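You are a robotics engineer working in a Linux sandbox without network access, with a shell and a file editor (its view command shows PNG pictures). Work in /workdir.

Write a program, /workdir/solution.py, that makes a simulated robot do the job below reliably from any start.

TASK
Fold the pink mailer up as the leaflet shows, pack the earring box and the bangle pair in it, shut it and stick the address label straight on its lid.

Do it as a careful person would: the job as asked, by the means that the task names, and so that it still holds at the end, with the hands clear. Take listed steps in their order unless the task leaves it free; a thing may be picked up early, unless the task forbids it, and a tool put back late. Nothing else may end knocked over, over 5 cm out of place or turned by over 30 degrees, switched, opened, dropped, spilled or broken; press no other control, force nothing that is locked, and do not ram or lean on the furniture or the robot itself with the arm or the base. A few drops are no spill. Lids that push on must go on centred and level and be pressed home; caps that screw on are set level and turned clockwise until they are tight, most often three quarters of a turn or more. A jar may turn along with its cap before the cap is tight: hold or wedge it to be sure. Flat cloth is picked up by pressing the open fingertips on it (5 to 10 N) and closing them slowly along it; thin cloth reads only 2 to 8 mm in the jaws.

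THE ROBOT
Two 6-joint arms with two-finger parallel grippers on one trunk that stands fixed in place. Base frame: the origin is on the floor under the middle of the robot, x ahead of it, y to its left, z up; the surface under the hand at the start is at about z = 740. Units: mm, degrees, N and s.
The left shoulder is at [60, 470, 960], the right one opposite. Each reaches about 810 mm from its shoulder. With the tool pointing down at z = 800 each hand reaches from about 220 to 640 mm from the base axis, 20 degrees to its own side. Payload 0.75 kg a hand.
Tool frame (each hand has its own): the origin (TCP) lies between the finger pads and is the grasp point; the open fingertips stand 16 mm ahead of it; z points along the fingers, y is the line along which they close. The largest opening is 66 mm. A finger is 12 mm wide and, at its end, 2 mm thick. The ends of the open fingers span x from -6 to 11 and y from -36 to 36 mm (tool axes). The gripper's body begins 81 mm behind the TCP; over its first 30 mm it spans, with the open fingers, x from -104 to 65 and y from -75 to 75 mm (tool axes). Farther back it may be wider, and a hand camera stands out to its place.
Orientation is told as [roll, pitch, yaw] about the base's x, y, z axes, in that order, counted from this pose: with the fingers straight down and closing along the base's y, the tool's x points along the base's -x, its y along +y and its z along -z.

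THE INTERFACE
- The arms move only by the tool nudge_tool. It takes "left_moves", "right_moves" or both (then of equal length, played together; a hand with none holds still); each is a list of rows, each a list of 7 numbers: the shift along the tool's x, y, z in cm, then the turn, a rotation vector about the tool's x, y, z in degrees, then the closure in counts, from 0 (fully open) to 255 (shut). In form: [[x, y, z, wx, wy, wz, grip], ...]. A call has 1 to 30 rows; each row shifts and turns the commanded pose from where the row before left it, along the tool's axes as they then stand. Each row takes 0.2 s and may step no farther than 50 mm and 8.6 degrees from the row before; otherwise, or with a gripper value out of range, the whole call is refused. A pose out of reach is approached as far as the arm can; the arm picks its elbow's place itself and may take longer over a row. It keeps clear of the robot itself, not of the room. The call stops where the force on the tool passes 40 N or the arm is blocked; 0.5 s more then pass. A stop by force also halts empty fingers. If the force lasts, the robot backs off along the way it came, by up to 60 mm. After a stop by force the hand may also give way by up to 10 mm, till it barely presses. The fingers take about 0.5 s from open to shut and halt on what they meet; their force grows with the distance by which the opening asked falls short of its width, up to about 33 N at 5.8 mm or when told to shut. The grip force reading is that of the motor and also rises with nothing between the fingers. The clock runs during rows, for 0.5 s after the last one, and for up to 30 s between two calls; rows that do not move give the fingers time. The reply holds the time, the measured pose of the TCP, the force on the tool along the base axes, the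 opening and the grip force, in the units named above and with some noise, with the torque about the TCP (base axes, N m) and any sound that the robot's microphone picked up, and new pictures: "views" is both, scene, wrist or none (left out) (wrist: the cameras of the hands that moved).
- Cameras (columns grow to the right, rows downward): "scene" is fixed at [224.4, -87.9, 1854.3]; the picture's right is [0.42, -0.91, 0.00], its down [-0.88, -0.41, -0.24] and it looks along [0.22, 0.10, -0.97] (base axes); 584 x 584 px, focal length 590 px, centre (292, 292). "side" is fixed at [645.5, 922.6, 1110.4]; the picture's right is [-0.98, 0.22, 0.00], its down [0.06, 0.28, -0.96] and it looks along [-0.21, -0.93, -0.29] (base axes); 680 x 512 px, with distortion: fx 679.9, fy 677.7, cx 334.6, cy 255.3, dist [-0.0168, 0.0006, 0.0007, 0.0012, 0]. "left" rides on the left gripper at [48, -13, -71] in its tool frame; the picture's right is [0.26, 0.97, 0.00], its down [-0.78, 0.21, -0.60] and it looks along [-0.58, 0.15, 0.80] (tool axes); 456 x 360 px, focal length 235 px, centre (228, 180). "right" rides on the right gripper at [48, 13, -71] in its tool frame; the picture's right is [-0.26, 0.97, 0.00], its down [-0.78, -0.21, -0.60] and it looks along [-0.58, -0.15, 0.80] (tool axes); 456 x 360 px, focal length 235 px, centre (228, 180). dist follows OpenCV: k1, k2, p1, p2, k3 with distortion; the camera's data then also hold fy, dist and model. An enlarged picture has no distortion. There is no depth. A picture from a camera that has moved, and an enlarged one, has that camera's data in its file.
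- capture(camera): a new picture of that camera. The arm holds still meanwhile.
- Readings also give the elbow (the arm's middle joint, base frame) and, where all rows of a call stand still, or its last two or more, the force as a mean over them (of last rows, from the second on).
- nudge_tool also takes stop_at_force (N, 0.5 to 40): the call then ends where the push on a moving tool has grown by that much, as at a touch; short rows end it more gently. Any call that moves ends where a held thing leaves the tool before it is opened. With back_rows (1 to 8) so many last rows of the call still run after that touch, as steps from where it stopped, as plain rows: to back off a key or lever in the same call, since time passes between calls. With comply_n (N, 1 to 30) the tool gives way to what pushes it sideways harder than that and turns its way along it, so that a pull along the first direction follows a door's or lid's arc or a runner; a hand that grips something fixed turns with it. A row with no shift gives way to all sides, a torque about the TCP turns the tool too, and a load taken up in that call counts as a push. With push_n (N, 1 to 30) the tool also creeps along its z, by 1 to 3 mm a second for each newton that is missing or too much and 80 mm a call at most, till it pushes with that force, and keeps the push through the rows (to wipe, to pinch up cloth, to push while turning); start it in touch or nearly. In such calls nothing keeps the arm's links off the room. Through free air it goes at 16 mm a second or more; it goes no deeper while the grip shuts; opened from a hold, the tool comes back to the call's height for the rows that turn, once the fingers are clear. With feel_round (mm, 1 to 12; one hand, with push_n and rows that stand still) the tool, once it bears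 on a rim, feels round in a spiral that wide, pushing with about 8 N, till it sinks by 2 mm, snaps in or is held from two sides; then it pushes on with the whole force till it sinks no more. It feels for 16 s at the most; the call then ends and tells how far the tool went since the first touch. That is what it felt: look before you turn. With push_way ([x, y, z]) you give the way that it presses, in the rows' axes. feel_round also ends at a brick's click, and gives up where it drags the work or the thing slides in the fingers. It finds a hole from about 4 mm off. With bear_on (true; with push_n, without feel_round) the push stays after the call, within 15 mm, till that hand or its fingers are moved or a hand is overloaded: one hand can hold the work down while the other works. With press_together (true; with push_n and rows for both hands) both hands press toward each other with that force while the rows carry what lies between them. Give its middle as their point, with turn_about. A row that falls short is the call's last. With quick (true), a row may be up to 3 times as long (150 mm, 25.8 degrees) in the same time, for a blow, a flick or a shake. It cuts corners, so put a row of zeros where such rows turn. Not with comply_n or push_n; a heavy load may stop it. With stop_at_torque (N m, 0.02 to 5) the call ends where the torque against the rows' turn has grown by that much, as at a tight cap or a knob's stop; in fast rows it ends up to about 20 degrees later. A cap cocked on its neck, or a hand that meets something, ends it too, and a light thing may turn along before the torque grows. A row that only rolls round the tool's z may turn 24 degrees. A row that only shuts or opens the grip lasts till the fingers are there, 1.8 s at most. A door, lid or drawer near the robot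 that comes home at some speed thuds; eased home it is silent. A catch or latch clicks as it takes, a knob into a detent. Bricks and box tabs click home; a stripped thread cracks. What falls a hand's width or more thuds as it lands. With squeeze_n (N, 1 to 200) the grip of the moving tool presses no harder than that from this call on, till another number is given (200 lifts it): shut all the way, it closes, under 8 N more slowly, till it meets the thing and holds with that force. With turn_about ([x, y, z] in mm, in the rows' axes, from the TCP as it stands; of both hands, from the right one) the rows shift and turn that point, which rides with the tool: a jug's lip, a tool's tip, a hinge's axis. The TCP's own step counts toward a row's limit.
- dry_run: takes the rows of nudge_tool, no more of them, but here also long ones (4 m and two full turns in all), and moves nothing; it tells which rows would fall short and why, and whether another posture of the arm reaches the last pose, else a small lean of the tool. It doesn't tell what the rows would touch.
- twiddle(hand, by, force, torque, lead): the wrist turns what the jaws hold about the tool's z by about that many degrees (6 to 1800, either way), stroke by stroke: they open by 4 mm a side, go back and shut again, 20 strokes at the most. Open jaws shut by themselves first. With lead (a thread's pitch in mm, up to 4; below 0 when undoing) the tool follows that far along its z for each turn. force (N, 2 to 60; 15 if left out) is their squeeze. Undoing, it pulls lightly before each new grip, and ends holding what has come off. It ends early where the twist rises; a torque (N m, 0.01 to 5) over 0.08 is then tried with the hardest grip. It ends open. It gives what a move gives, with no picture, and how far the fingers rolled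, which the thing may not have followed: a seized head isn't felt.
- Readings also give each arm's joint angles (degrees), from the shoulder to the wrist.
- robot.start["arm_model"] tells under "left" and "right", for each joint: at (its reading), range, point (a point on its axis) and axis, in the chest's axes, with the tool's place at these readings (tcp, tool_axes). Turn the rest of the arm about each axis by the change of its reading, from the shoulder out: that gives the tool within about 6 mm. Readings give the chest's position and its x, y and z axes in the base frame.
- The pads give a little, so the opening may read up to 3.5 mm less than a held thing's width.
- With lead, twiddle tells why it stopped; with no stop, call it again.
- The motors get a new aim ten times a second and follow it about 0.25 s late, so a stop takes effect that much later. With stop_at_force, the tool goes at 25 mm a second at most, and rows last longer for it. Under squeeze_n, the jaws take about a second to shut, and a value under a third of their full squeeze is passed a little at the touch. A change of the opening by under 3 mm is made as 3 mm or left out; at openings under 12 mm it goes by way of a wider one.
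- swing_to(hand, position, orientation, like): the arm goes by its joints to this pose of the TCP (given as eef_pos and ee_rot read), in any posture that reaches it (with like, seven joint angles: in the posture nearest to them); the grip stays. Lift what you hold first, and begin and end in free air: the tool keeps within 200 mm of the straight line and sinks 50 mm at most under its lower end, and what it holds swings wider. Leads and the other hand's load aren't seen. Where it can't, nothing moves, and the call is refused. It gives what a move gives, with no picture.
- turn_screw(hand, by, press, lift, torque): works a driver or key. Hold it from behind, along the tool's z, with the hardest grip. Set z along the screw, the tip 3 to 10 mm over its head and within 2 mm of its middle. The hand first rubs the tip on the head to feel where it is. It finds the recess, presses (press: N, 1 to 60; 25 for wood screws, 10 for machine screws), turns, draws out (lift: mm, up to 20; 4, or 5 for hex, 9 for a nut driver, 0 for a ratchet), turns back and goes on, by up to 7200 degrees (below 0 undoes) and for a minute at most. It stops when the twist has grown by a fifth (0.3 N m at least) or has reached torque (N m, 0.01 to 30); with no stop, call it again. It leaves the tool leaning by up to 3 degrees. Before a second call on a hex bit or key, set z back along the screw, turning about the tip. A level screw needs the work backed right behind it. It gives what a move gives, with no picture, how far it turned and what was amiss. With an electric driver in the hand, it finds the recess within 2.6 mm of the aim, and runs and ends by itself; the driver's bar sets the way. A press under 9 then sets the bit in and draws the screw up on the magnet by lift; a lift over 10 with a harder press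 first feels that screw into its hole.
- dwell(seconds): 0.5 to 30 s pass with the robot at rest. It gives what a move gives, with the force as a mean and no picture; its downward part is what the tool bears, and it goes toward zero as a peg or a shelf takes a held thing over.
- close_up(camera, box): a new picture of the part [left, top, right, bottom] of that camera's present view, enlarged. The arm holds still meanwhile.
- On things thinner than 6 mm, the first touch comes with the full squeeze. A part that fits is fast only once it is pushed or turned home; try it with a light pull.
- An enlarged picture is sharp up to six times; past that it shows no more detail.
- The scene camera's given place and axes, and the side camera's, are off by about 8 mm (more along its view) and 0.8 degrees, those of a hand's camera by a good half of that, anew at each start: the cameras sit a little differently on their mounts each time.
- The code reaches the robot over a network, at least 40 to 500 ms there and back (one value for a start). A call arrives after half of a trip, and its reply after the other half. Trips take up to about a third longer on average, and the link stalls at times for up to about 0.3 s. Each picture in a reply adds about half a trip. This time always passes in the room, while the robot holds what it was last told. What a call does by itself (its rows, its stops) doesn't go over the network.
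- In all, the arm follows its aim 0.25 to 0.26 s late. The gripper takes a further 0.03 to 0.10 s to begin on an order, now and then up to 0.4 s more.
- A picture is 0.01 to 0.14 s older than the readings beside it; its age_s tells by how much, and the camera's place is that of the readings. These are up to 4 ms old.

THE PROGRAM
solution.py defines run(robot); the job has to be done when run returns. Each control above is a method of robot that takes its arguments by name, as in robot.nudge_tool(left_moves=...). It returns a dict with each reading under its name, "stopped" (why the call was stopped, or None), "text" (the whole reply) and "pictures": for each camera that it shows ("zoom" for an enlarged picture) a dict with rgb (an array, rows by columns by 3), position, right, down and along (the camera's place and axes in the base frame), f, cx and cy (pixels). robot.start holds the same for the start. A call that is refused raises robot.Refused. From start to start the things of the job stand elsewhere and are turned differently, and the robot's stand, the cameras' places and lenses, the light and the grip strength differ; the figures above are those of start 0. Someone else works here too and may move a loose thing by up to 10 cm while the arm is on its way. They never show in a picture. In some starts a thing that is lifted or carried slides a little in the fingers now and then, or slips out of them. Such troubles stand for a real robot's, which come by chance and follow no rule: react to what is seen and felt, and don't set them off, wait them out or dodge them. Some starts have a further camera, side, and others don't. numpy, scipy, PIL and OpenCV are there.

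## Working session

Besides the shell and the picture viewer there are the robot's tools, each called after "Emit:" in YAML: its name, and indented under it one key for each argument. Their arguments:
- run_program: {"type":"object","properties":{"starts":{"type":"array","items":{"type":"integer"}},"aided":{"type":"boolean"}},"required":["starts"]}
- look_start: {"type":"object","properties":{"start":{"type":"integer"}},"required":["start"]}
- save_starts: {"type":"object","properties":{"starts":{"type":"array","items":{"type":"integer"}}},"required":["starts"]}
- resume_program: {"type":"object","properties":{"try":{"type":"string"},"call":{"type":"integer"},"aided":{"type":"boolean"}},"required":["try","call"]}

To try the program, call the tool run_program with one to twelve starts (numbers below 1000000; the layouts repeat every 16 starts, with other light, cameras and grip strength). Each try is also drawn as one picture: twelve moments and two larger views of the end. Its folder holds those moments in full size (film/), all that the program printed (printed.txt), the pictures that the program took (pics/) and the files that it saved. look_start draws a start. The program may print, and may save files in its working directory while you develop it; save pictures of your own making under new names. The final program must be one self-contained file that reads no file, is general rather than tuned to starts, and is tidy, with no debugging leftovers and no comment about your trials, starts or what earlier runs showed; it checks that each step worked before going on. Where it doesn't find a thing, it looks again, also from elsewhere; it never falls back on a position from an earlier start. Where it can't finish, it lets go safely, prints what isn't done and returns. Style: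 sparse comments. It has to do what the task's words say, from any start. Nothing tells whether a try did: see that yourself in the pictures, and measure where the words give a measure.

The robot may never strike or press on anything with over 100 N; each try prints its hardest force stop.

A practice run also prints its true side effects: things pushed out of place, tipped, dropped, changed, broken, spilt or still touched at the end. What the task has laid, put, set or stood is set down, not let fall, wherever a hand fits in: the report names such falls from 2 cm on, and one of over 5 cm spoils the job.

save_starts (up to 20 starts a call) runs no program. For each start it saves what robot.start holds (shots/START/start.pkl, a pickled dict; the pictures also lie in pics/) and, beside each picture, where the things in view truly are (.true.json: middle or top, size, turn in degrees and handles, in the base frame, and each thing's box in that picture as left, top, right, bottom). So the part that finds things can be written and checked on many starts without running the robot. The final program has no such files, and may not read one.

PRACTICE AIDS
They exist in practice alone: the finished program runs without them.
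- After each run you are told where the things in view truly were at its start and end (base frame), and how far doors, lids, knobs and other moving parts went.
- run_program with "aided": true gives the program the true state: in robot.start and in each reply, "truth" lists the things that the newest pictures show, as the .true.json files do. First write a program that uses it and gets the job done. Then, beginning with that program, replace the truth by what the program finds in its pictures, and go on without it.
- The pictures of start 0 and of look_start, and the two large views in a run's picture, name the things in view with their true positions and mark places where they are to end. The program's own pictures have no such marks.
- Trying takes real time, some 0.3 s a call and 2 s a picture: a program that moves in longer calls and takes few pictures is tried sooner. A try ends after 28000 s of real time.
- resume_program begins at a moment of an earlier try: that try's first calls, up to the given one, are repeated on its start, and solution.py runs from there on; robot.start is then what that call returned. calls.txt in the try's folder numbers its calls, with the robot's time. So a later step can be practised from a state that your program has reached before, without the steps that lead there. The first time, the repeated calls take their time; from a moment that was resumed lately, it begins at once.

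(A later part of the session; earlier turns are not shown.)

```bash
cd /workdir && sed -n 420,900p solution.py
```

```text
PANELS = blank_panels()
FLAPS = set(PANELS) - {parent for parent, *_ in PANELS.values()}
SLOTS = [np.array([(x - 2.3, -10.8), (x - 2.3, 10.8), (x + 2.3, 10.8), (x + 2.3, -10.8)]) for x in (76.5, -76.5)]


def flat_cells():
    """The blank in cells of 1 mm that hold their panel's number from 1; cell [i, j] is at x = j - 230, y = i - 130."""
    cells = np.zeros((420, 460), np.uint8)
    for number, (*_, outline) in enumerate(PANELS.values(), 1):
        cv2.fillPoly(cells, [np.int32(np.round((outline + [230, 130]) * 16))], number, shift=4)
    return cv2.fillPoly(cells, [np.int32(slot + [230.5, 130.5]) for slot in SLOTS], 0)


def panel_edges(spacing=4.0):
    """Points along the panels' outlines on the flat blank, the edges' ways, their panels and which edges are cut."""
    edges = []
    for number, (name, (parent, _, _, outline)) in enumerate(PANELS.items()):
        joined = [np.float32(panel[3]) for other, panel in PANELS.items() if other == parent or panel[0] == name]
        for ring in [outline] + (SLOTS if name == "floor" else []):
            for a, b in zip(ring, np.roll(ring, -1, 0)):
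                count = int(norm(b - a) / spacing)
                for t in (np.arange(count) + 0.5) / count:
                    point = a + t * (b - a)
                    cut = all(cv2.pointPolygonTest(other, tuple(point), True) < -0.3 for other in joined)
                    edges.append(([*point, CARD / 2], [*unit(b - a), 0], number, cut))
    return map(np.array, zip(*edges))


CELLS = flat_cells()
EDGE_POINTS, EDGE_WAYS, EDGE_PANELS, EDGE_CUT = panel_edges()


class Place:
    """Where a thing stands and how it is turned."""

    def __init__(self, x, y, yaw, z=TABLE):
        self.x, self.y, self.yaw, self.z = x, y, yaw, z
        self.R = spin(Z, yaw)

    @property
    def p(self):
        return np.array([self.x, self.y, self.z])

    def at(self, points):
        return np.asarray(points, float) @ self.R.T + self.p

    def own(self, points):
        return (np.asarray(points, float) - self.p) @ self.R


class Mailer(Place):
    """Where the mailer stands and how far each crease is folded."""

    def __init__(self, x, y, yaw, folds=None):
        super().__init__(x, y, yaw)
        self.folds = dict.fromkeys(PANELS, 0.0) | (folds or {})

    def folded(self, folds):
        return Mailer(self.x, self.y, self.yaw, self.folds | folds)

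    def moved(self, by, creases=()):
        """Shifted and turned by the first three numbers, and with these creases folded on by the others."""
        folds = {name: self.folds[name] + more for name, more in zip(creases, by[3:])}
        return Mailer(self.x + by[0], self.y + by[1], self.yaw + by[2], self.folds | folds)

    def lid_hinge(self):
        """The middle of the lid's crease in the mailer's axes, and the lid's angle from the back."""
        back = self.folds["back"]
        return np.array([0, 51.5 + 63.1 * cosd(back), CARD / 2 + 63.1 * sind(back)]), back + self.folds["lid"]

    def frames(self):
        """For each panel, the turn and shift that take the flat blank's points to the base frame."""
        found = {None: (self.R, self.at([0, 0, 0]))}
        for name, (parent, point, way, _) in PANELS.items():
            R, p = found[parent]
            fold = spin(way, self.folds[name])
            found[name] = R @ fold, p + R @ (point - fold @ point)
        return [np.array(part) for part in zip(*(found[name] for name in PANELS))]

    def outlines(self):
        return [outline @ R[:, :2].T + p + CARD / 2 * R[:, 2] for R, p, (*_, outline) in zip(*self.frames(), PANELS.values())]

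    def edges(self, eye):
        """Edge points and ways with the pink on their left as the eye sees them: of the near faces, then the far."""
        R, p = (part[EDGE_PANELS] for part in self.frames())
        points = np.einsum("nij,nj->ni", R, EDGE_POINTS) + p
        face = np.sign(((eye - points) * R[:, :, 2]).sum(1))[:, None]
        ways, half = face * np.einsum("nij,nj->ni", R, EDGE_WAYS), face * CARD / 2 * R[:, :, 2]
        return np.vstack([points + half, points - half]), np.vstack([ways, -ways])

    def depth(self, eye, points):
        """The share of the way from the eye to each point at which card is first met."""
        R, p = self.frames()
        start = np.einsum("kji,kj->ki", R, eye - p)[:, None]
        way = (points - eye) @ R
        share = (CARD / 2 - start[..., 2]) / way[..., 2]
        cell = np.clip(np.round(start + share[..., None] * way)[..., :2] + [230, 130], 0, [459, 419]).astype(int)
        met = CELLS[cell[..., 1], cell[..., 0]] == np.arange(1, len(PANELS) + 1)[:, None]
        return np.where(met & (share > 0), share, np.inf).min(0)

    def showing(self, eye):
        """At which edge points the eye sees pink give way to the room or to the pale cut of the card."""
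        (near, far), (ways, _) = (np.split(part, 2) for part in self.edges(eye))
        out = np.cross(ways, eye - near)
        out /= np.linalg.norm(out, axis=1)[:, None]
        cut = EDGE_CUT & (((far - near) * out).sum(1) > 1.2)
        clear = 1 - 6 / np.linalg.norm(near - eye, axis=1)
        over, before, beyond = (self.depth(eye, at) for at in ((near + far) / 2 + 0.7 * out, near - out, far + 2 * out))
        return np.r_[np.isfinite(before) & (cut | np.isinf(beyond)), np.isfinite(beyond) & cut] & np.tile(over > clear, 2)


def hanging_on(creases):
    """Which edge points move with these creases."""
    moving = set(creases)
    for name, (parent, *_) in PANELS.items():
        if parent in moving:
            moving.add(name)
    return np.tile(np.array([name in moving for name in PANELS])[EDGE_PANELS], 2)


# ---------------------------------------------------------------- seeing the mailer

CELL = 4.0


def sample(image, pixels, outside=np.nan):
    pixels = np.clip(pixels - 0.5, -9, 9999).astype(np.float32)
    return cv2.remap(image, pixels[..., 0], pixels[..., 1], cv2.INTER_LINEAR,
                     borderMode=cv2.BORDER_CONSTANT, borderValue=[outside] * 3)


def smooth(rgb, sigma=0.7):
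    return cv2.GaussianBlur(rgb.astype(np.float32), (0, 0), sigma)


def log_colours(rgb):
    return np.moveaxis(np.log(smooth(rgb) + 12), -1, 0)


def search(camera, image, z, pattern, reach, yaws, method=cv2.TM_CCORR):
    """How well a pattern(x, y) fits the image at best, laid on the level plane at z, and where."""
    xs, ys = np.arange(-220.0, 980, CELL), np.arange(-780.0, 780, CELL)
    grid = np.dstack([*np.meshgrid(xs, ys), np.full((len(ys), len(xs)), z)])
    level = sample(np.float32(image), camera.project(grid), 0)
    cells = int(reach / CELL)
    j, i = np.meshgrid(*[CELL * np.arange(-cells, cells + 1)] * 2)
    best = (-np.inf,)
    for yaw in yaws:
        turned = np.float32(pattern(i * sind(yaw) + j * cosd(yaw), i * cosd(yaw) - j * sind(yaw)))
        _, score, _, place = cv2.minMaxLoc(cv2.matchTemplate(level, turned, method))
        best = max(best, (score, yaw, place))
    score, yaw, (column, row) = best
    return score, Place(xs[column + cells], ys[row + cells], wrap(yaw), z)


def find_mailer(camera, mailer):
    """The mailer, folded as it is and seen about as at its last place, anywhere in the picture; or None."""
    cells = np.zeros((700, 700), np.uint8)
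    for outline in mailer.outlines():
        shadow = mailer.own(camera.cast(camera.project(outline), TABLE))
        cv2.fillPoly(cells, [np.int32(shadow[:, :2] + 350)], 1)
    shape = np.float32(2.5 * cells - 1.5 * cv2.dilate(cells, np.ones((29, 29), np.uint8)))
    r, g, b = log_colours(camera.rgb)
    pink = np.where(camera.rgb.max(2) > 95, np.clip((r + b - 2 * g - 0.05) / 0.12, -1, 1), 0)
    turns = 180 if mailer.folds["back"] < 45 else 45
    score, place = search(camera, pink, TABLE, lambda x, y: sample(shape, np.dstack([x, y]) + 350.5, 0), 288,
                          mailer.yaw + np.arange(-turns, turns, 3))
    return Mailer(place.x, place.y, place.yaw, mailer.folds) if score * CELL ** 2 > 0.3 * cells.sum() else None


def pink_image(rgb):
    """Pinkness for finding edges, with gaps where the dark robot is in the way."""
    image = np.log(smooth(rgb) + 50) @ np.float32([200, -400, 200])
    dark = cv2.morphologyEx(np.uint8(rgb.max(2) < 75), cv2.MORPH_OPEN, np.ones((5, 5)))
    image[cv2.dilate(dark, np.ones((5, 5))) > 0] = np.nan
    return image


def edge_falls(camera, image, points, ways, reach):
    """Each edge point's pixel and way out, steps along that way, and how much the image falls off at each."""
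    pixels = camera.project(points)
    along = camera.project(points + 0.2 * ways) - pixels
    out = np.column_stack([-along[:, 1], along[:, 0]]) / np.maximum(np.hypot(*along.T), 1e-9)[:, None]
    steps = np.arange(-reach - 1.5, reach + 1.6, 0.25)
    values = sample(image, pixels[:, None] + out[:, None] * steps[:, None])
    return pixels, out, steps[4:-4], values[:, :-8] - values[:, 8:]


def seek_edges(camera, image, points, ways, reach, least=16):
    """For each point of an outline, the nearby pixel where the image falls off outward, and the way out."""
    pixels, out, steps, fall = edge_falls(camera, image, points, ways, reach)
    fall = np.nan_to_num(fall)
    at, most = fall.argmax(1), fall.max(1)
    share = np.clip(fall - 0.6 * most[:, None], 0, None) * (abs(steps - steps[at, None]) < 2)
    offset = share @ steps / np.maximum(share.sum(1), 1e-9)
    return pixels + out * offset[:, None], out, (most > least) & (at > 0) & (at < len(steps) - 1)


def fit_edges(view, image, shown, doubt, reaches):
    """The numbers x for which view(x), a camera with edge points and ways, fits the image, and which points fit."""
    x = np.zeros(len(doubt))
    for reach in reaches:
        camera, points, ways = view(x)
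        chosen = np.flatnonzero(shown(x))
        targets, out, ok = seek_edges(camera, image, points[chosen], ways[chosen], reach)

        def misses(x):
            camera, points, _ = view(x)
            return np.r_[((camera.project(points[chosen]) - targets) * out).sum(1)[ok], x / doubt]

        miss = misses(x)
        slope = np.column_stack([(misses(x + 0.01 * way) - miss) / 0.01 for way in np.eye(len(x))])
        fit = least_squares(lambda new: miss + slope @ (new - x), x, lambda _: slope.copy(), (-2 * doubt, 2 * doubt),
                            loss="cauchy", f_scale=max(0.4, reach / 6), x_scale=doubt)
        x = fit.x
    return x, chosen[ok][abs(fit.fun[:-len(x)]) < reach / 3]


def locate_camera(camera, mailer, reaches):
    """The camera's pose that fits the mailer's outline, and how many of its points fit."""
    edges, shown = mailer.edges(camera.p), mailer.showing(camera.p)
    x, fitting = fit_edges(lambda x: (camera.moved(x), *edges), pink_image(camera.rgb), lambda _: shown,
                           np.repeat((30, 6), 3), reaches)
    return camera.moved(x), len(fitting)


def borne_out(camera, image, mailer, chosen, reach):
    """For those of the chosen edge points that are in view: how clear an edge the picture has there, and their weights."""
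    shown = chosen & mailer.showing(camera.p)
    if not shown.any():
        return np.zeros(0), np.zeros(0)
    points, ways = mailer.edges(camera.p)
    pixels, out, _, fall = edge_falls(camera, image, points[shown], ways[shown], reach)
    places = np.hstack([pixels * norm(camera.p - mailer.p) / camera.f, 3 * out])
    crowd = np.clip(1 - cdist(places, places) / 4, 0, 1).sum(1)
    clear = np.clip(fall.max(1) / 25, 0, 1)
    return np.nan_to_num(clear), np.isfinite(clear) / crowd


def covered(camera, outlines):
    """The pixels within the convex hull of any of these outlines."""
    pixels = np.zeros(camera.rgb.shape[:2], np.uint8)
    for outline in outlines:
        cv2.fillConvexPoly(pixels, cv2.convexHull(np.int32(8 * camera.project(outline) - 4)), 1, shift=3)
    return pixels > 0


def pink_or_not(image, inside, outside):
    """From 1 for the pinkness inside to -1 for that outside; 0 where it cannot be told."""
    high, low = (np.median(np.r_[image[part & np.isfinite(image)], 0]) for part in (inside, outside))
    half = max((high - low) / 2, 18)
    return np.nan_to_num(np.clip(2 * (image - low - half) / half, -1, 1))


def locate_mailer(camera, mailer, spans=None, reach=12.0):
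    """The mailer's place, and the folds of some creases within their spans; also the share of its edges that fit."""
    spans = spans or {}
    creases = [name for name in PANELS if name in spans]
    image, eye = pink_image(camera.rgb), camera.p
    scale = camera.f / norm(eye - mailer.p)

    def refined(start, free, chosen, reach):
        x, _ = fit_edges(lambda x: (camera, *start.moved(x, free).edges(eye)), image,
                         lambda x: chosen & start.moved(x, free).showing(eye),
                         np.r_[reach, reach, reach / 2, [2] * len(free)],
                         np.maximum(scale * np.geomspace(reach, 1.8, 2 + int(reach / 4)), 2))
        return start.moved(x, free)

    def likeness(name, fold, chosen):
        guess = mailer.folded({name: fold})
        clear, weights = borne_out(camera, image, guess, chosen, 1.0)
        area = pink[covered(camera, guess.outlines())].sum() / scale ** 2 if name in FLAPS or name == "lid" else 0
        return (clear - 0.4) @ weights + area / 50 - 0.1 * abs(fold - mailer.folds[name])

    mailer = refined(mailer, [], ~hanging_on(creases), reach)
    inside = covered(camera, mailer.outlines())
    pink = pink_or_not(image, inside, ~inside)
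    for k, name in enumerate(creases):
        chosen = name == "lid" or ~hanging_on(creases[k + 1:])
        folds = np.arange(*spans[name], 0.7 if name in ("back", "lid") else 1.5)
        mailer = mailer.folded({name: max(folds, key=lambda fold: likeness(name, fold, chosen))})
    if creases:
        mailer = refined(mailer, creases, True, 2.5)
    clear, weights = borne_out(camera, image, mailer, True, 1.5 * scale)
    return mailer, (clear > 0.6) @ weights / max(weights.sum(), 50)


def lies_shut(camera, mailer):
    """Whether the box's top is evenly lit and pink, with nothing pink standing out beyond its outline."""
    def block(x, y, heights):
        return covered(camera, [mailer.at(list(itertools.product((x, -x), (y, -y), heights)))])

    top, round_it = block(62, 40, [64]), block(112, 80, (0, 85)) & ~block(93, 61, (-3, 71))
    pink = pink_or_not(pink_image(camera.rgb), top, round_it)
    dim, bright = np.percentile(log_colours(camera.rgb)[0][top], (4, 90))
    return (pink[top] > 0).mean() > 0.9 and (pink[round_it] > 0).mean() < 0.03 and bright - dim < 0.35


def locate_hand_camera(camera, mailer):
    tries = [locate_camera(camera.moved(np.r_[0, 0, 0, lean]), mailer, (25, 18, 12, 8, 5, 3))
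             for lean in (0 * X, 3.5 * X, -3.5 * X, 3.5 * Y, -3.5 * Y, 4 * Z, -4 * Z)]
    return locate_camera(max(tries, key=lambda t: t[1])[0], mailer, (3, 2))


def calibrate(arms, mailer, sights):
    """Fit the joints' offsets, the cameras' mounts and the blank's place to (arm, joints, camera) sights."""
    doubt = np.r_[np.tile([0.8, 0.6, 0.6, 2.5, 1.5, 3, 5, 5, 5, 0.3, 0.3, 0.3], len(arms)), 20, 20, 4]

    def unpack(y):
        x = y * doubt
        found = {arm: (v[:6], (turn(v[9:]) @ arm.mount[0], arm.mount[1] + v[6:9]))
                 for arm, v in zip(arms, x[:-3].reshape(-1, 12))}
        return found, Mailer(mailer.x + x[-3], mailer.y + x[-2], mailer.yaw + x[-1])

    def misses(y):
        found, placed = unpack(y)
        rest = []
        for arm, q, camera in sights:
            offset, mount = found[arm]
            p, R = arm.forward(q + offset)
            rest += [(placed.at(mailer.own(camera.p)) - p - R @ mount[1]) / 0.5,
                     turn_of(placed.R @ mailer.R.T @ camera.R @ (R @ mount[0]).T) / 0.12]
        return np.concatenate(rest + [y])

    fit = least_squares(misses, least_squares(misses, np.zeros(len(doubt))).x, loss="soft_l1", f_scale=2)
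    found, placed = unpack(fit.x)
    if np.median(abs(fit.fun[:-len(doubt)])) > 2:
        raise Trouble("the hands' pictures of the blank do not agree")
    for arm, (offset, mount) in found.items():
        arm.offset, arm.mount = offset, mount
        arm.goal = arm.pose_at(arm.q_goal, arm.goal.gap)
    return placed


# ---------------------------------------------------------------- seeing the goods and the label

BOARD = TABLE + 11
FEEDER = TABLE + 75

Shape = namedtuple("Shape", "name corners height tint")


def purple(rgb):
    r, g, b = log_colours(rgb)
    return np.clip(np.minimum(r, b) - g, 0, 0.5) * 200


def teal(rgb):
    r, g, b = log_colours(rgb)
    return np.clip(np.minimum(g, b) - r + 0.2, 0, 0.9) * 110


def white(rgb):
    return smooth(rgb).min(2)


def rectangle(half, near, far):
    return np.array([(-half, near, 0), (half, near, 0), (half, far, 0), (-half, far, 0)], float)


EARRING_BOX = Shape("earring box", rectangle(25, -25, 25), 19, purple)
BANGLES = Shape("bangle pair", np.array([(30.8 * cosd(a), 30.8 * sind(a), 0) for a in range(0, 360, 10)]), 19, teal)
LABEL = Shape("address label", rectangle(25, -35, 35), 0, white)
PINCH = np.array([12, -26, 0])
HELD_LABEL = LABEL._replace(corners=PINCH + (LABEL.corners - PINCH) @ turn([-5, -18, 0]).T)


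def rim(corners, spacing=3.0):
    """Points along a closed outline, and its way at each."""
    sides = [(a, b, int(norm(b - a) / spacing)) for a, b in zip(corners, np.roll(corners, -1, 0))]
    pairs = [(a + (k + 0.5) / count * (b - a), unit(b - a)) for a, b, count in sides for k in range(count)]
    return np.array(pairs).transpose(1, 0, 2)


def locate_shape(camera, shape, place, reach, span=0):
    """The place near the given one where the shape's outline fits the picture, and the share of it that fits.

    Its size in the picture may raise or lower it within the span.
    """
    points, ways = rim(shape.corners)
    facing = (np.cross(ways, Z) * (place.own(camera.p) - points)).sum(1) > 0
    points[~facing, 2] += shape.height
    middle = place.at(shape.height / 2 * Z)
    scale = camera.f / norm(camera.p - middle)

    def moved(x):
        p = place.p + [x[0], x[1], 0]
        p = p + x[3] * (camera.p - p - shape.height / 2 * Z)
        return Place(p[0], p[1], place.yaw + x[2], p[2])

    blot = cv2.getStructuringElement(cv2.MORPH_ELLIPSE, [int(2 * scale) * 2 + 1] * 2)
    x, fitting = fit_edges(lambda x: (camera, moved(x).at(points), ways @ moved(x).R.T),
                           cv2.morphologyEx(shape.tint(camera.rgb), cv2.MORPH_CLOSE, blot), lambda _: np.ones(len(points)),
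                           np.array([reach, reach, 2 * reach, 0.06]), np.maximum(scale * np.geomspace(reach, 2.4, 5), 2.5))
    x[3] = np.clip(x[3], *np.array([-span, span]) / abs(camera.p - middle)[2])
    return moved(x), len(fitting) / len(points)


def on_feeder(x, y):
    """The colours of the label on its feeder, seen from above."""
    colours = np.where(((abs(x) < 56) & (y > -4))[..., None], (65, 68, 72), (170, 125, 75))
    return np.where(((abs(x) < 25) & (abs(y) < 35))[..., None], 210, colours)


def find_shape(camera, shape, z, span=0):
    """Where in the picture a shape stands with its foot at z, or within the span of that; or None."""
    if shape is LABEL:
        score, place = search(camera, camera.rgb, z, on_feeder, 56, range(0, 360, 10), cv2.TM_CCOEFF_NORMED)
        seen, yaws = score > 0.6, [place.yaw]
    else:
        score, place = search(camera, shape.tint(camera.rgb) > 55, z + 10, lambda x, y: np.clip(4 - np.hypot(x, y) / 11, 0, 1), 44, [0])
        seen, yaws = score > 15, (0, 30, 60)
    if not seen:
        return None
    place = max((locate_shape(camera, shape, Place(place.x, place.y, yaw, z), 10) for yaw in yaws), key=lambda fit: fit[1])[0]
    place, share = locate_shape(camera, shape, place, 4, span)
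    return place if share > 0.55 else None


# ---------------------------------------------------------------- the hands at the mailer

LID = 99.7
BENCH, SQUARE = 360, -90


def ray(degrees):
    """The way that rises by this angle from the mailer's middle toward a hand's own side."""
    return np.array([cosd(degrees), 0, sind(degrees)])


def upright(degrees):
    """The way that rises by this angle from the mailer's back, over the top and to its front."""
    return np.array([0, cosd(degrees), sind(degrees)])


def slope(down, back=0):
    """The way of fingers that point in from their own side."""
    return np.array([-cosd(down) * cosd(back), cosd(down) * sind(back), -sind(down)])


def behind(pose, by):
    return shifted(pose, -by * pose.R[:, 2])


class Hand:
    """An arm at work on the mailer. Places are told in the mailer's axes, with x toward the arm's own side."""

    def __init__(self, job, arm):
        self.job, self.rig, self.arm = job, job.rig, arm
        self.s = -arm.side
        self.way_back = []

    def way(self, vector):
        return self.job.mailer.R @ (np.array([self.s, 1, 1]) * vector)

    def pose(self, point, z, x, gap=0.0):
        return Pose(self.job.mailer.at([0, 0, 0]) + self.way(point), axes(self.way(z), self.way(x)), gap)

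    def outer_pad(self, point, down, x, gap):
        return self.pose(point + gap / 2 * ray(down + 90), slope(down), x, gap)

    def inner_pad(self, point, down, x, gap):
        return self.pose(point - gap / 2 * ray(down + 90), slope(down), x, gap)

    def off(self, pose, by):
        return shifted(pose, self.way(by))

    def pressing(self, pose, force):
        return self.arm.pressing(pose, self.way(force))

    def move(self, way, step=5.0, **options):
        self.rig.move({self.arm: way}, step=step, **options)

    def aside(self, q):
        """These joint angles with the wrist moved high beside the mailer."""
        return np.r_[self.arm.wrist_to([320, self.job.mailer.y - 420 * self.s, TABLE + 390]), q[3:]]

    def flip(self, q):
        """Swing the wrist over to its other bend; where no way is found, roll it round first."""
        try:
            self.rig.swing(self.arm, q)
```

```bash
cd /workdir && sed -n 900,1330p solution.py
```

```text
            self.rig.swing(self.arm, q)
        except Trouble:
            self.rig.travel({self.arm: (np.r_[q[:4], self.arm.q_goal[4], q[5]], self.arm.goal.gap)})
            self.rig.swing(self.arm, q)

    def prepare(self, poses):
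        """Turn the wrist, clear of the mailer, so that the hand can pass through these poses; gives the first's joints."""
        arm = self.arm
        q = arm.entry(poses)
        flips = q[4] * arm.q_goal[4] < 0
        if flips or abs(q - arm.q_goal)[3:].max() > 75:
            if norm((arm.q_goal - self.aside(q))[:3]) > 15:
                self.rig.travel({arm: (self.aside(arm.q_goal), arm.goal.gap)})
            if flips:
                self.flip(self.aside(q))
            else:
                self.rig.travel({arm: (self.aside(q), poses[0].gap)})
        return q

    def approach(self, *poses):
        self.rig.travel({self.arm: (self.prepare(poses), poses[0].gap)})

    def withdraw(self, back=50):
        if back:
            self.move(behind(self.arm.goal, back), 16)
        self.rig.travel({self.arm: (self.aside(self.arm.q_goal), self.arm.goal.gap)})

    def leave(self):
        self.withdraw(110 if self.arm.goal.p[2] < TABLE + 110 else 0)

    def pinch(self, pose):
        """Shut the fingers; tells whether there is card between them."""
        self.move(pose._replace(gap=0), rest=2)
        return 0.8 < self.arm.width < 4.5

    def hold_flap(self):
        """Hold the blank down by its flat side flap."""
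        down = self.pose([182, 0, 3], slope(88), -X)
        self.approach(shifted(down, 90 * Z))
        self.move(shifted(down, 6 * Z), 12)
        self.move([down, self.pressing(down, -11 * Z)], 3)

    def front_grip(self, gap):
        """The grip on the front wall; once a wing is folded in, the hand lies low and on its back, clear of that."""
        if self.job.mailer.folds["wing", 1] > 45:
            return self.pose([38, -51.5, 52], slope(42), X, min(gap, 30))
        return self.pose([35, -51.5, 46], slope(57), -X, gap)

    def hold_front(self):
        """Hold the box by its front wall."""
        self.approach(shifted(self.front_grip(44), 70 * Z))
        self.move(self.front_grip(44), 12)
        self.rig.settle(self.arm)
        if not self.pinch(self.front_grip(0)):
            self.let_go()
            raise Trouble("the front wall was missed")
        self.move(self.pressing(self.front_grip(0), -10 * Z))

    def slide(self, y):
        """Draw the box, held by its front wall, along the table till it stands square at this y."""
        if not self.job.stands_at(y):
            self.move(self.front_grip(0))
            self.job.mailer = Mailer(BENCH, y, SQUARE, self.job.mailer.folds)
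            self.move(self.front_grip(0), 10)
            self.move(self.pressing(self.front_grip(0), -10 * Z))

    def hold_side(self):
        """Hold the box down by the outer edge of its side wall, out of the lid's way; the rear finger bears."""
        down = self.pose([83, -18, 68], slope(60, -6), -X, 58)
        self.approach(self.off(down, [25, 0, 45]))
        self.move(shifted(down, 5 * Z), 12)
        self.rig.settle(self.arm)
        self.move([down, self.pressing(down, -16 * Z)], 3)

    def let_go(self):
        here = self.arm.here._replace(gap=self.arm.goal.gap)
        loose = here._replace(gap=max(here.gap, 24))
        self.move([here, loose, self.off(loose, [20, 0, 60])], 10)
        self.withdraw(0)

    def clear(self):
        """From wherever it stands: put back what the hand carries, open it and take it aside."""
        arm = self.arm
        self.rig.swing(arm, arm.q)
        way_back, self.way_back = self.way_back, []
        if way_back:
            self.move([shifted(arm.goal, max(way_back[0].p[2] - arm.goal.p[2], 0) * Z)._replace(gap=0), *way_back], 8)
        if arm.goal.p[2] < TABLE + 240 and norm((arm.q_goal - self.aside(arm.q_goal))[:3]) > 3:
            loose = arm.goal._replace(gap=min(arm.width + 18, OPEN))
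            self.move(loose, 5, rest=2, squeeze_n=200)
            self.move([behind(loose, 45), shifted(behind(loose, 45), 55 * Z)], 8)
        self.withdraw(0)

    def pry(self, crease, length, x, top, then=(), let_go=True):
        """Catch a flat panel's edge with one fingertip and lift it to this angle."""
        def tip(out, up):
            return self.outer_pad(np.add(crease, [out, 0, up]), 75, x, OPEN)

        def lifting(angle, push, lift):
            pose = tip(length * cosd(angle), length * sind(angle) + 0.3)
            return self.pressing(pose, lift * ray(angle + 90) - push * ray(angle))

        self.approach(tip(length + 12, 0.75 * length), tip(length, 0), *then)
        self.move(tip(length + 5, 6), 12)
        self.rig.settle(self.arm)
        self.move([tip(length + 5, 0), self.pressing(tip(length + 5, 0.3), -6 * Z), lifting(0, 9, -6)]
                  + [lifting(angle, 6, min(angle / 6, 2.5)) for angle in range(12, top + 1, 12)], 3)
        if let_go:
            self.move([tip(length * cosd(top) + 14, length * sind(top) - 2), tip(length + 12, 0.75 * length)], 9)

    def ear_grip(self, end, angle, gap=0.0, out=14):
        """The grip on a wall's ear with the wall at this angle; end is 1 for the back, -1 for the front."""
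        up = np.array([0, end * cosd(angle), sind(angle)])
        hand = ray(46 - 16 * sind(angle) ** 2 if end > 0 else 47)
        point = [80, 51.5 * end, CARD / 2] + 32 * up + out * unit(hand - up * (hand @ up))
        return self.pose(point, -hand, -end * up, gap)

    def scoop_ear(self, end):
        """Lift the ear of a flat wall and slip a finger under it."""
        def tip(x, z, gap=30):
            return self.outer_pad(np.array([x, 83.5 * end, z]), 46, -Y, gap)

        roll = [self.ear_grip(end, angle) for angle in range(0, 170, 33)]
        self.pry([80, 78 * end, 0], 46.9, -Y, 48, roll if end < 0 else ())
        self.move(tip(150, 55), 12)
        self.approach(tip(150, 55), *roll)
        self.move([tip(140, 24), tip(130, 4)], 10)
        self.rig.settle(self.arm)
        self.move([tip(113, 3), tip(108, 10, 26), self.ear_grip(end, 0, 12, 32), self.ear_grip(end, 0, 8, 15)])

    def raise_wall(self, name):
        """Fold a wall far over by its ear, so that it springs back to upright."""
        end, start = 1 if name == "back" else -1, self.job.mailer.folds[name]
        if start < 30:
            start = 0
            self.scoop_ear(end)
        else:
            self.approach(behind(self.ear_grip(end, start, 34), 70),
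                          *[self.ear_grip(end, angle) for angle in np.linspace(start, 166, 4)])
            self.move(self.ear_grip(end, start, 34), 10)
        if self.pinch(self.ear_grip(end, start)):
            def folding(angle):
                push = np.clip((angle - 100) / 10, 0, 5) * np.array([0, -end * sind(angle), cosd(angle)])
                return self.pressing(self.ear_grip(end, angle), push)

            for angle in np.linspace(start, 166, 13)[1:].reshape(3, -1):
                self.move([folding(a) for a in angle], 10)
            self.rig.call("dwell", seconds=15)
            self.move([self.ear_grip(end, a) for a in np.linspace(166, 95, 6)[1:]], 14)
        self.move(self.arm.goal._replace(gap=18))
        self.withdraw(90)

    def fold_ear(self, end):
        """Push an ear round till it lies nearly on its wall, so that it springs back to square."""
        def pushing(angle, clear=0):
            table = BACK_EAR if end > 0 else FRONT_EAR
            down, back, z = (np.interp(angle, table[0], row) for row in table[1:])
            along = np.array([cosd(angle), -end * sind(angle), 0])
            face = np.array([sind(angle), end * cosd(angle), 0])
            tool = abs(face @ axes(slope(down, back), Y))
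            clear += CARD / 2 + 5 * tool[0] + 2.4 * tool[1]
            hinge = [80, end * (51.5 + z * cosd(wall)), z]
            return self.pose(hinge + np.interp(angle, (45, 100), (31, 35)) * along + clear * face, slope(down, back), Y)

        wall = self.job.mailer.folds["back"] if end > 0 else 90
        angles = np.linspace(5, 160, 10)
        self.approach(behind(pushing(-12, 22), 55), *map(pushing, angles))
        self.move(pushing(-12, 22), 14)
        self.move([self.pressing(pushing(angle), -2.5 * np.array([sind(angle), end * cosd(angle), 0])) for angle in angles], 7)
        self.rig.call("dwell", seconds=4)
        self.move([pushing(angle) for angle in np.linspace(158, 80, 5)[1:]], 12)
        self.move(behind(self.arm.goal, 55), 12)

    def nudge_back_wall(self):
        """Push the back wall upright by the lid's wing."""
        def tip(x, y, z=125):
            return self.pose([x, y, z], slope(55), Y)

        self.approach(tip(175, 0, 150), tip(165, 115), tip(110, 48))
        self.move([tip(165, 115), tip(110, 115)], 16)
        self.move(tip(110, 48), 8)
        self.move([tip(110, 100), tip(175, 100)], 16)

    def lift_side(self):
        """Break a side flap's three creases: pry up its end, raise it by that, and fold its top over in a deeper grip."""
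        def behind_flap(fold):
            return self.outer_pad(on_flap(0, fold / 6, fold * 5 / 6, 60) - 22 * ray(70), 70, Y, 30)

        def by_end(rise, gap=CARD):
            down = 70 - rise / 21
            return self.outer_pad(on_flap(rise, (down - rise) / 6, (down - rise) * 5 / 6, 26), down, Y, gap)._replace(gap=gap - CARD)

        def by_top(rise, down, gap=CARD):
            return self.outer_pad(on_flap(rise, down - rise, 0, -4.5), down, Y, gap)._replace(gap=gap - CARD)

        def deepen():
            for push in (6, 10):
                self.move([by_end(84, 16), self.pressing(by_top(84, 66, 16), -push * ray(66))], 4, rest=1)
                if self.arm.here.p[2] < by_top(84, 66, 16).p[2] + 5:
                    return self.pinch(by_top(84, 66))
            return False

        ahead = [behind_flap(50), by_end(11), by_top(84, 66), by_top(6, 102)]
        self.pry([150, -22, 0], 62, Y, 60, ahead)
        self.pry([150, -22, 0], 62, Y, 36, ahead, let_go=False)
        self.move([behind_flap(50), behind_flap(70)], 7)
        if not self.pinch(by_end(11)):
            raise Trouble("the side flap was missed")
        self.move([by_end(rise) for rise in (20, 30, 40, 50, 60, 68, 76, 84)], 7)
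        if deepen():
            self.move([by_top(72, 78), by_top(60, 86), by_top(45, 92), by_top(25, 98), by_top(6, 102)], 6, rest=10)
            self.move([by_top(20, 96), by_top(40, 90)], 8)
        loose = self.arm.goal._replace(gap=24)
        self.move([loose, behind(loose, 75)], 9)

    def roll_side(self):
        """Draw a loosened side flap over the ears and squeeze its tab home; tells whether it clicked."""
        def drawing(rise, top, inner, out, down, gap):
            return self.inner_pad(on_flap(rise, top, inner, out), down, spin(slope(down), (90 - down) / 2) @ Y, gap)

        def squeezing(z, gap):
            return self.pose([85.5 - max(gap, 11) / 2, -19, z], -Z, Y, gap)

        start = self.off(drawing(30, 50, 18, 20, 58, 40), [22, 0, 0])
        self.approach(self.off(start, [10, 0, 75]), start, squeezing(12, 0))
        self.move(start, 14)
        self.move([drawing(30, 50, 18, 20, 58, 40), drawing(50, 54, 22, 18, 58, 44), drawing(70, 60, 25, 16, 58, 52),
                   drawing(85, 70, 28, 16, 58, 58)], 7)
        self.move([self.pressing(drawing(90, 85, 30, 18, 60, 46), 3 * ray(240)),
                   self.pressing(drawing(90, 95, 30, 22, 66, 34), 4 * ray(260))], 5)
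        self.move([drawing(90, 90, 45, 38, 75, 39), drawing(90, 90, 56, 38, 82, 32), squeezing(26, 32), squeezing(9, 34)], 6)
        self.rig.heard = ""
        for gap, force in ((9.2, 2), (8.4, 2), (10, 2), (0, 16), (9.2, 2), (8.8, 2), (0, 20), (9.6, 2)):
            self.move(squeezing(13, gap), 3, rest=5)
            self.move(self.pressing(squeezing(5, gap), -force * Z), 1.5 + force / 10, rest=3)
            if "click" in self.rig.heard:
                break
            self.move([squeezing(9, gap), squeezing(9, 14), squeezing(20, 14)], 4)
        self.move([squeezing(13, 11)._replace(gap=26), squeezing(95, 11)._replace(gap=26)], 12)
        self.withdraw(0)
        return "click" in self.rig.heard

    def fold_wing(self):
        """Push the lid's wing round and press it nearly flat on the lid, so that it springs back to square."""
        hinge, rise = self.job.mailer.lid_hinge()
        inside = upright(rise + 90)

        def face(angle):
            return X * sind(angle) - inside * cosd(angle)

        def pushing(angle, clear=0, out=42):
            clear += CARD / 2 + 2.4 * max(cosd(angle), 0)
            tip = 72.4 * X + hinge + 56 * upright(rise) + out * face(angle + 90) + clear * face(angle)
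            gap = np.clip((tip - hinge) @ inside + 2 + (160 - angle) / 2.5, 8, OPEN) if angle > 90 else OPEN
            return self.pose(tip - gap / 2 * inside, slope(25), -X, gap)

        angles = np.linspace(5, 168, 9)
        way = [pushing(angle, out=out) for angle, out in zip(angles, (42, 43, 45, 45, 44, 44, 43, 42, 34))]
        self.approach(behind(pushing(0, 20), 50), *way)
        self.move(pushing(0, 20), 14)
        pushes = [self.pressing(pose, -min(4.5, angle / 12, (168 - angle) / 12) * face(angle)) for pose, angle in zip(way, angles)]
        self.move(pushes[:5], 7)
        self.move(pushes[5:], 6, rest=5)
        self.move(way[-2:3:-1], 12)
        self.withdraw()

    def crease_tuck(self):
        """Fold the tuck flap over once by its side edge."""
        hinge, rise = self.job.mailer.lid_hinge()

        def grip(angle, gap=0):
            along = upright(rise + angle)
            return self.pose(57 * X + hinge + LID * upright(rise) + 30 * along, -X, -along, gap)

        start = self.job.mailer.folds["tuck"]
        way = [grip(angle) for angle in np.linspace(start, 120, 9)]
        self.approach(behind(grip(start, 40), 40), *way)
        self.move(grip(start, 40), 10)
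        self.rig.settle(self.arm)
        if not self.pinch(grip(start)):
            raise Trouble("the tuck flap was missed")
        self.move(way, 12)
        self.move(way[-2:3:-1], 14)
        self.move(self.arm.goal._replace(gap=24))
        self.withdraw()

    def tuck_in(self):
        """With one finger on the lid and one on the tuck flap, lead the flap in behind the front wall; press the lid home."""
        hinge, start = self.job.mailer.lid_hinge()

        def jaws(front, gap, lean):
            return self.pose(front + gap / 2 * upright(lean), -cosd(68) * X - sind(68) * upright(lean + 90), -X, gap)

        def straddling(rise, fold, slack=0, clear=0, drive=0):
            corner, top = hinge + LID * upright(rise), upright(rise - 90)
            tip = corner + 30 * upright(rise + fold) + (CARD / 2 + clear) * upright(rise + fold - 90)
            lean = np.clip((rise - 90) / 4, 0, 15)
            gap = (CARD / 2 + slack - (tip - corner) @ top) / (upright(lean) @ top)
            return self.pressing(jaws(tip, gap, lean), -np.clip((fold - 55) / 15, 0, 3) * upright(rise) - drive * top)

        def on_lid(rise, force):
            back = hinge + 68 * upright(rise) + CARD / 2 * upright(rise - 90)
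            return self.pressing(jaws(back - OPEN * upright(15), OPEN, 15), force * upright(rise + 90))

        first = straddling(start, 50, 10, 6)
        closing = [straddling(rise, 118, drive=2.5) for rise in np.linspace(start, 160, 9)[1:]]
        self.approach(shifted(first, 50 * Z), closing[-1], on_lid(180, 0))
        self.move(first, 12)
        self.move([straddling(start, fold, slack) for fold, slack in ((65, 9), (80, 7), (95, 4), (108, 1))], 5)
        self.move(closing[:3], 6)
        self.move(closing[3:6], 6)
        self.move(closing[6:], 4)
        self.move(on_lid(161, 3), 4)
        self.move([on_lid(170, 5), on_lid(180, 12)], 4)
        self.rig.call("dwell", seconds=12)
        self.move([on_lid(180, 0), shifted(on_lid(180, 0), 70 * Z)], 8)
        self.withdraw(0)


# For an ear's angle: how steeply the fingers point down, how far to the back, and at what height they push.
BACK_EAR = [(10, 30, 55, 75, 125), (38, 38, 38, 41, 44), (0, 4, 23, 26, 24), (13, 13, 15, 14, 14)]
FRONT_EAR = [(-12, 40, 90, 125, 158), (65, 52, 45, 42, 40), (0, 0, -5, -12, -15), (32, 22, 16, 14, 14)]


def on_flap(rise, top, inner, out):
    """A point on the outside of a side flap's last panel, with its three creases folded by these angles."""
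    return ([83.3, -22, CARD / 2] + 62.9 * ray(rise) + 7 * ray(rise + top) + out * ray(rise + top + inner)
            + CARD / 2 * ray(rise + top + inner - 90))


# ---------------------------------------------------------------- the job

PLATE = 178.0
GOODS = EARRING_BOX, BANGLES
HAND_OUTLINE = rim(np.array([(x, y, -97) for y, x in both_halves([(22, -116), (75, -38), (75, 38), (25, 65)])]), 10)[0]
LEANING = axes([0, sind(16), -cosd(16)], Y)

Grip = namedtuple("Grip", "point gap width turns x")
GRIPS = {EARRING_BOX.name: Grip(point=[0, 2, 5], gap=OPEN, width=49, turns=90, x=17),
         BANGLES.name: Grip(point=[28.3, 2, 8], gap=28, width=4, turns=15, x=-29.5)}


def holding(shape, place, gap):
    """The grip on one of the goods: the jaws along the place's x, and leaning away from an open lid behind it."""
    return Pose(place.at(GRIPS[shape.name].point), place.R @ LEANING, gap)


def pinching(label, gap):
    """The grip from the right on the label's near corner."""
    return Pose(label.at(PINCH), label.R @ axes(slope(14, 11), -Y), gap)


def sighting(arm, blank):
    """Joint angles, with the hand turned in many ways, at which its camera sees the blank."""
    near = unit((arm.shoulder - blank.p) * [1, 1, 0])
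    for roll, pitch, yaw, height in [(0, 0, 0, 160), (30, 0, 60, 130), (0, 0, 60, 150), (0, -25, 0, 140),
                                     (0, 0, -60, 150), (30, 0, -30, 130), (40, 0, 0, 110)]:
        R = Rotation.from_euler("xyz", [-arm.side * roll, pitch, -arm.side * yaw], degrees=True).as_matrix() @ DOWN
        gaze = R @ arm.mount[0][:, 2]
        for by in (0, 50, 100, 150):
            with suppress(Trouble):
                q = arm.joints(Pose(blank.at([0, 25, height]) - 0.45 * height * (gaze / -gaze[2] + Z) + by * near, R, OPEN))
                if q[2] > 28:
                    yield q
                    break


class Job:
    def __init__(self, rig):
        self.rig = rig
        self.left, self.right = self.hands = [Hand(self, arm) for arm in rig.arms]
        self.mailer = Mailer(BENCH, 0, SQUARE)
        self.places = {}
        self.board = self.feeder = None

    def steps(self):
        left, right = self.hands
        return [("find the things", self.survey),
                ("fold the back wall up", self.raise_wall, "back", 305),
                ("fold the front wall up", self.raise_wall, "front", BENCH),
                ("lock the left side wall", self.fold_side, left, right),
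                ("lock the right side wall", self.fold_side, right, left),
                ("pack the earring box", self.pack, EARRING_BOX),
                ("pack the bangle pair", self.pack, BANGLES),
                ("fold the lid's right wing", self.fold_right_wing),
                ("fold its tuck flap and left wing", self.fold_left_wing),
                ("shut the lid", self.shut),
                ("lay the label on the lid", self.lay_label),
                ("press the label down", self.press_label)]

    def clear(self):
        for hand in self.hands:
            for _ in range(3):
                with suppress(Trouble):
                    hand.clear()
                    break

    def attempt(self, step, *arguments):
        """Do a step; after trouble, clear the hands and begin it again."""
        for tries_left in (2, 1, 0):
            try:
                return step(*arguments)
            except Trouble:
                self.clear()
                if not tries_left:
                    raise

    # ---- looking

    def views(self, hand):
        """Pictures of the table on a hand's side, from ever other places."""
        for x, y in ((280, 510), (230, 280), (430, 400)):
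            hand.approach(Pose(np.array([x, y * hand.arm.side, 1020.0]), DOWN, OPEN))
            yield self.rig.overview()
            yield self.rig.look(hand.arm)

    def find(self, shape):
        hand, z = (self.right, FEEDER) if shape is LABEL else (self.left, BOARD)
        for camera in self.views(hand):
            place = find_shape(camera, shape, z)
            if place:
                self.places[shape.name] = place
                return place
        raise Trouble(f"the {shape.name} is not to be seen")

    def close_look(self, shape, place, reach):
        """A shape's place near the given one, by the enlarged scene picture; or None."""
        seen, share = locate_shape(self.rig.overview(place.at(rectangle(70, -70, 70))), shape, place, reach)
        return seen if share > 0.55 else None

    def look(self, spans=None, reach=12.0):
```

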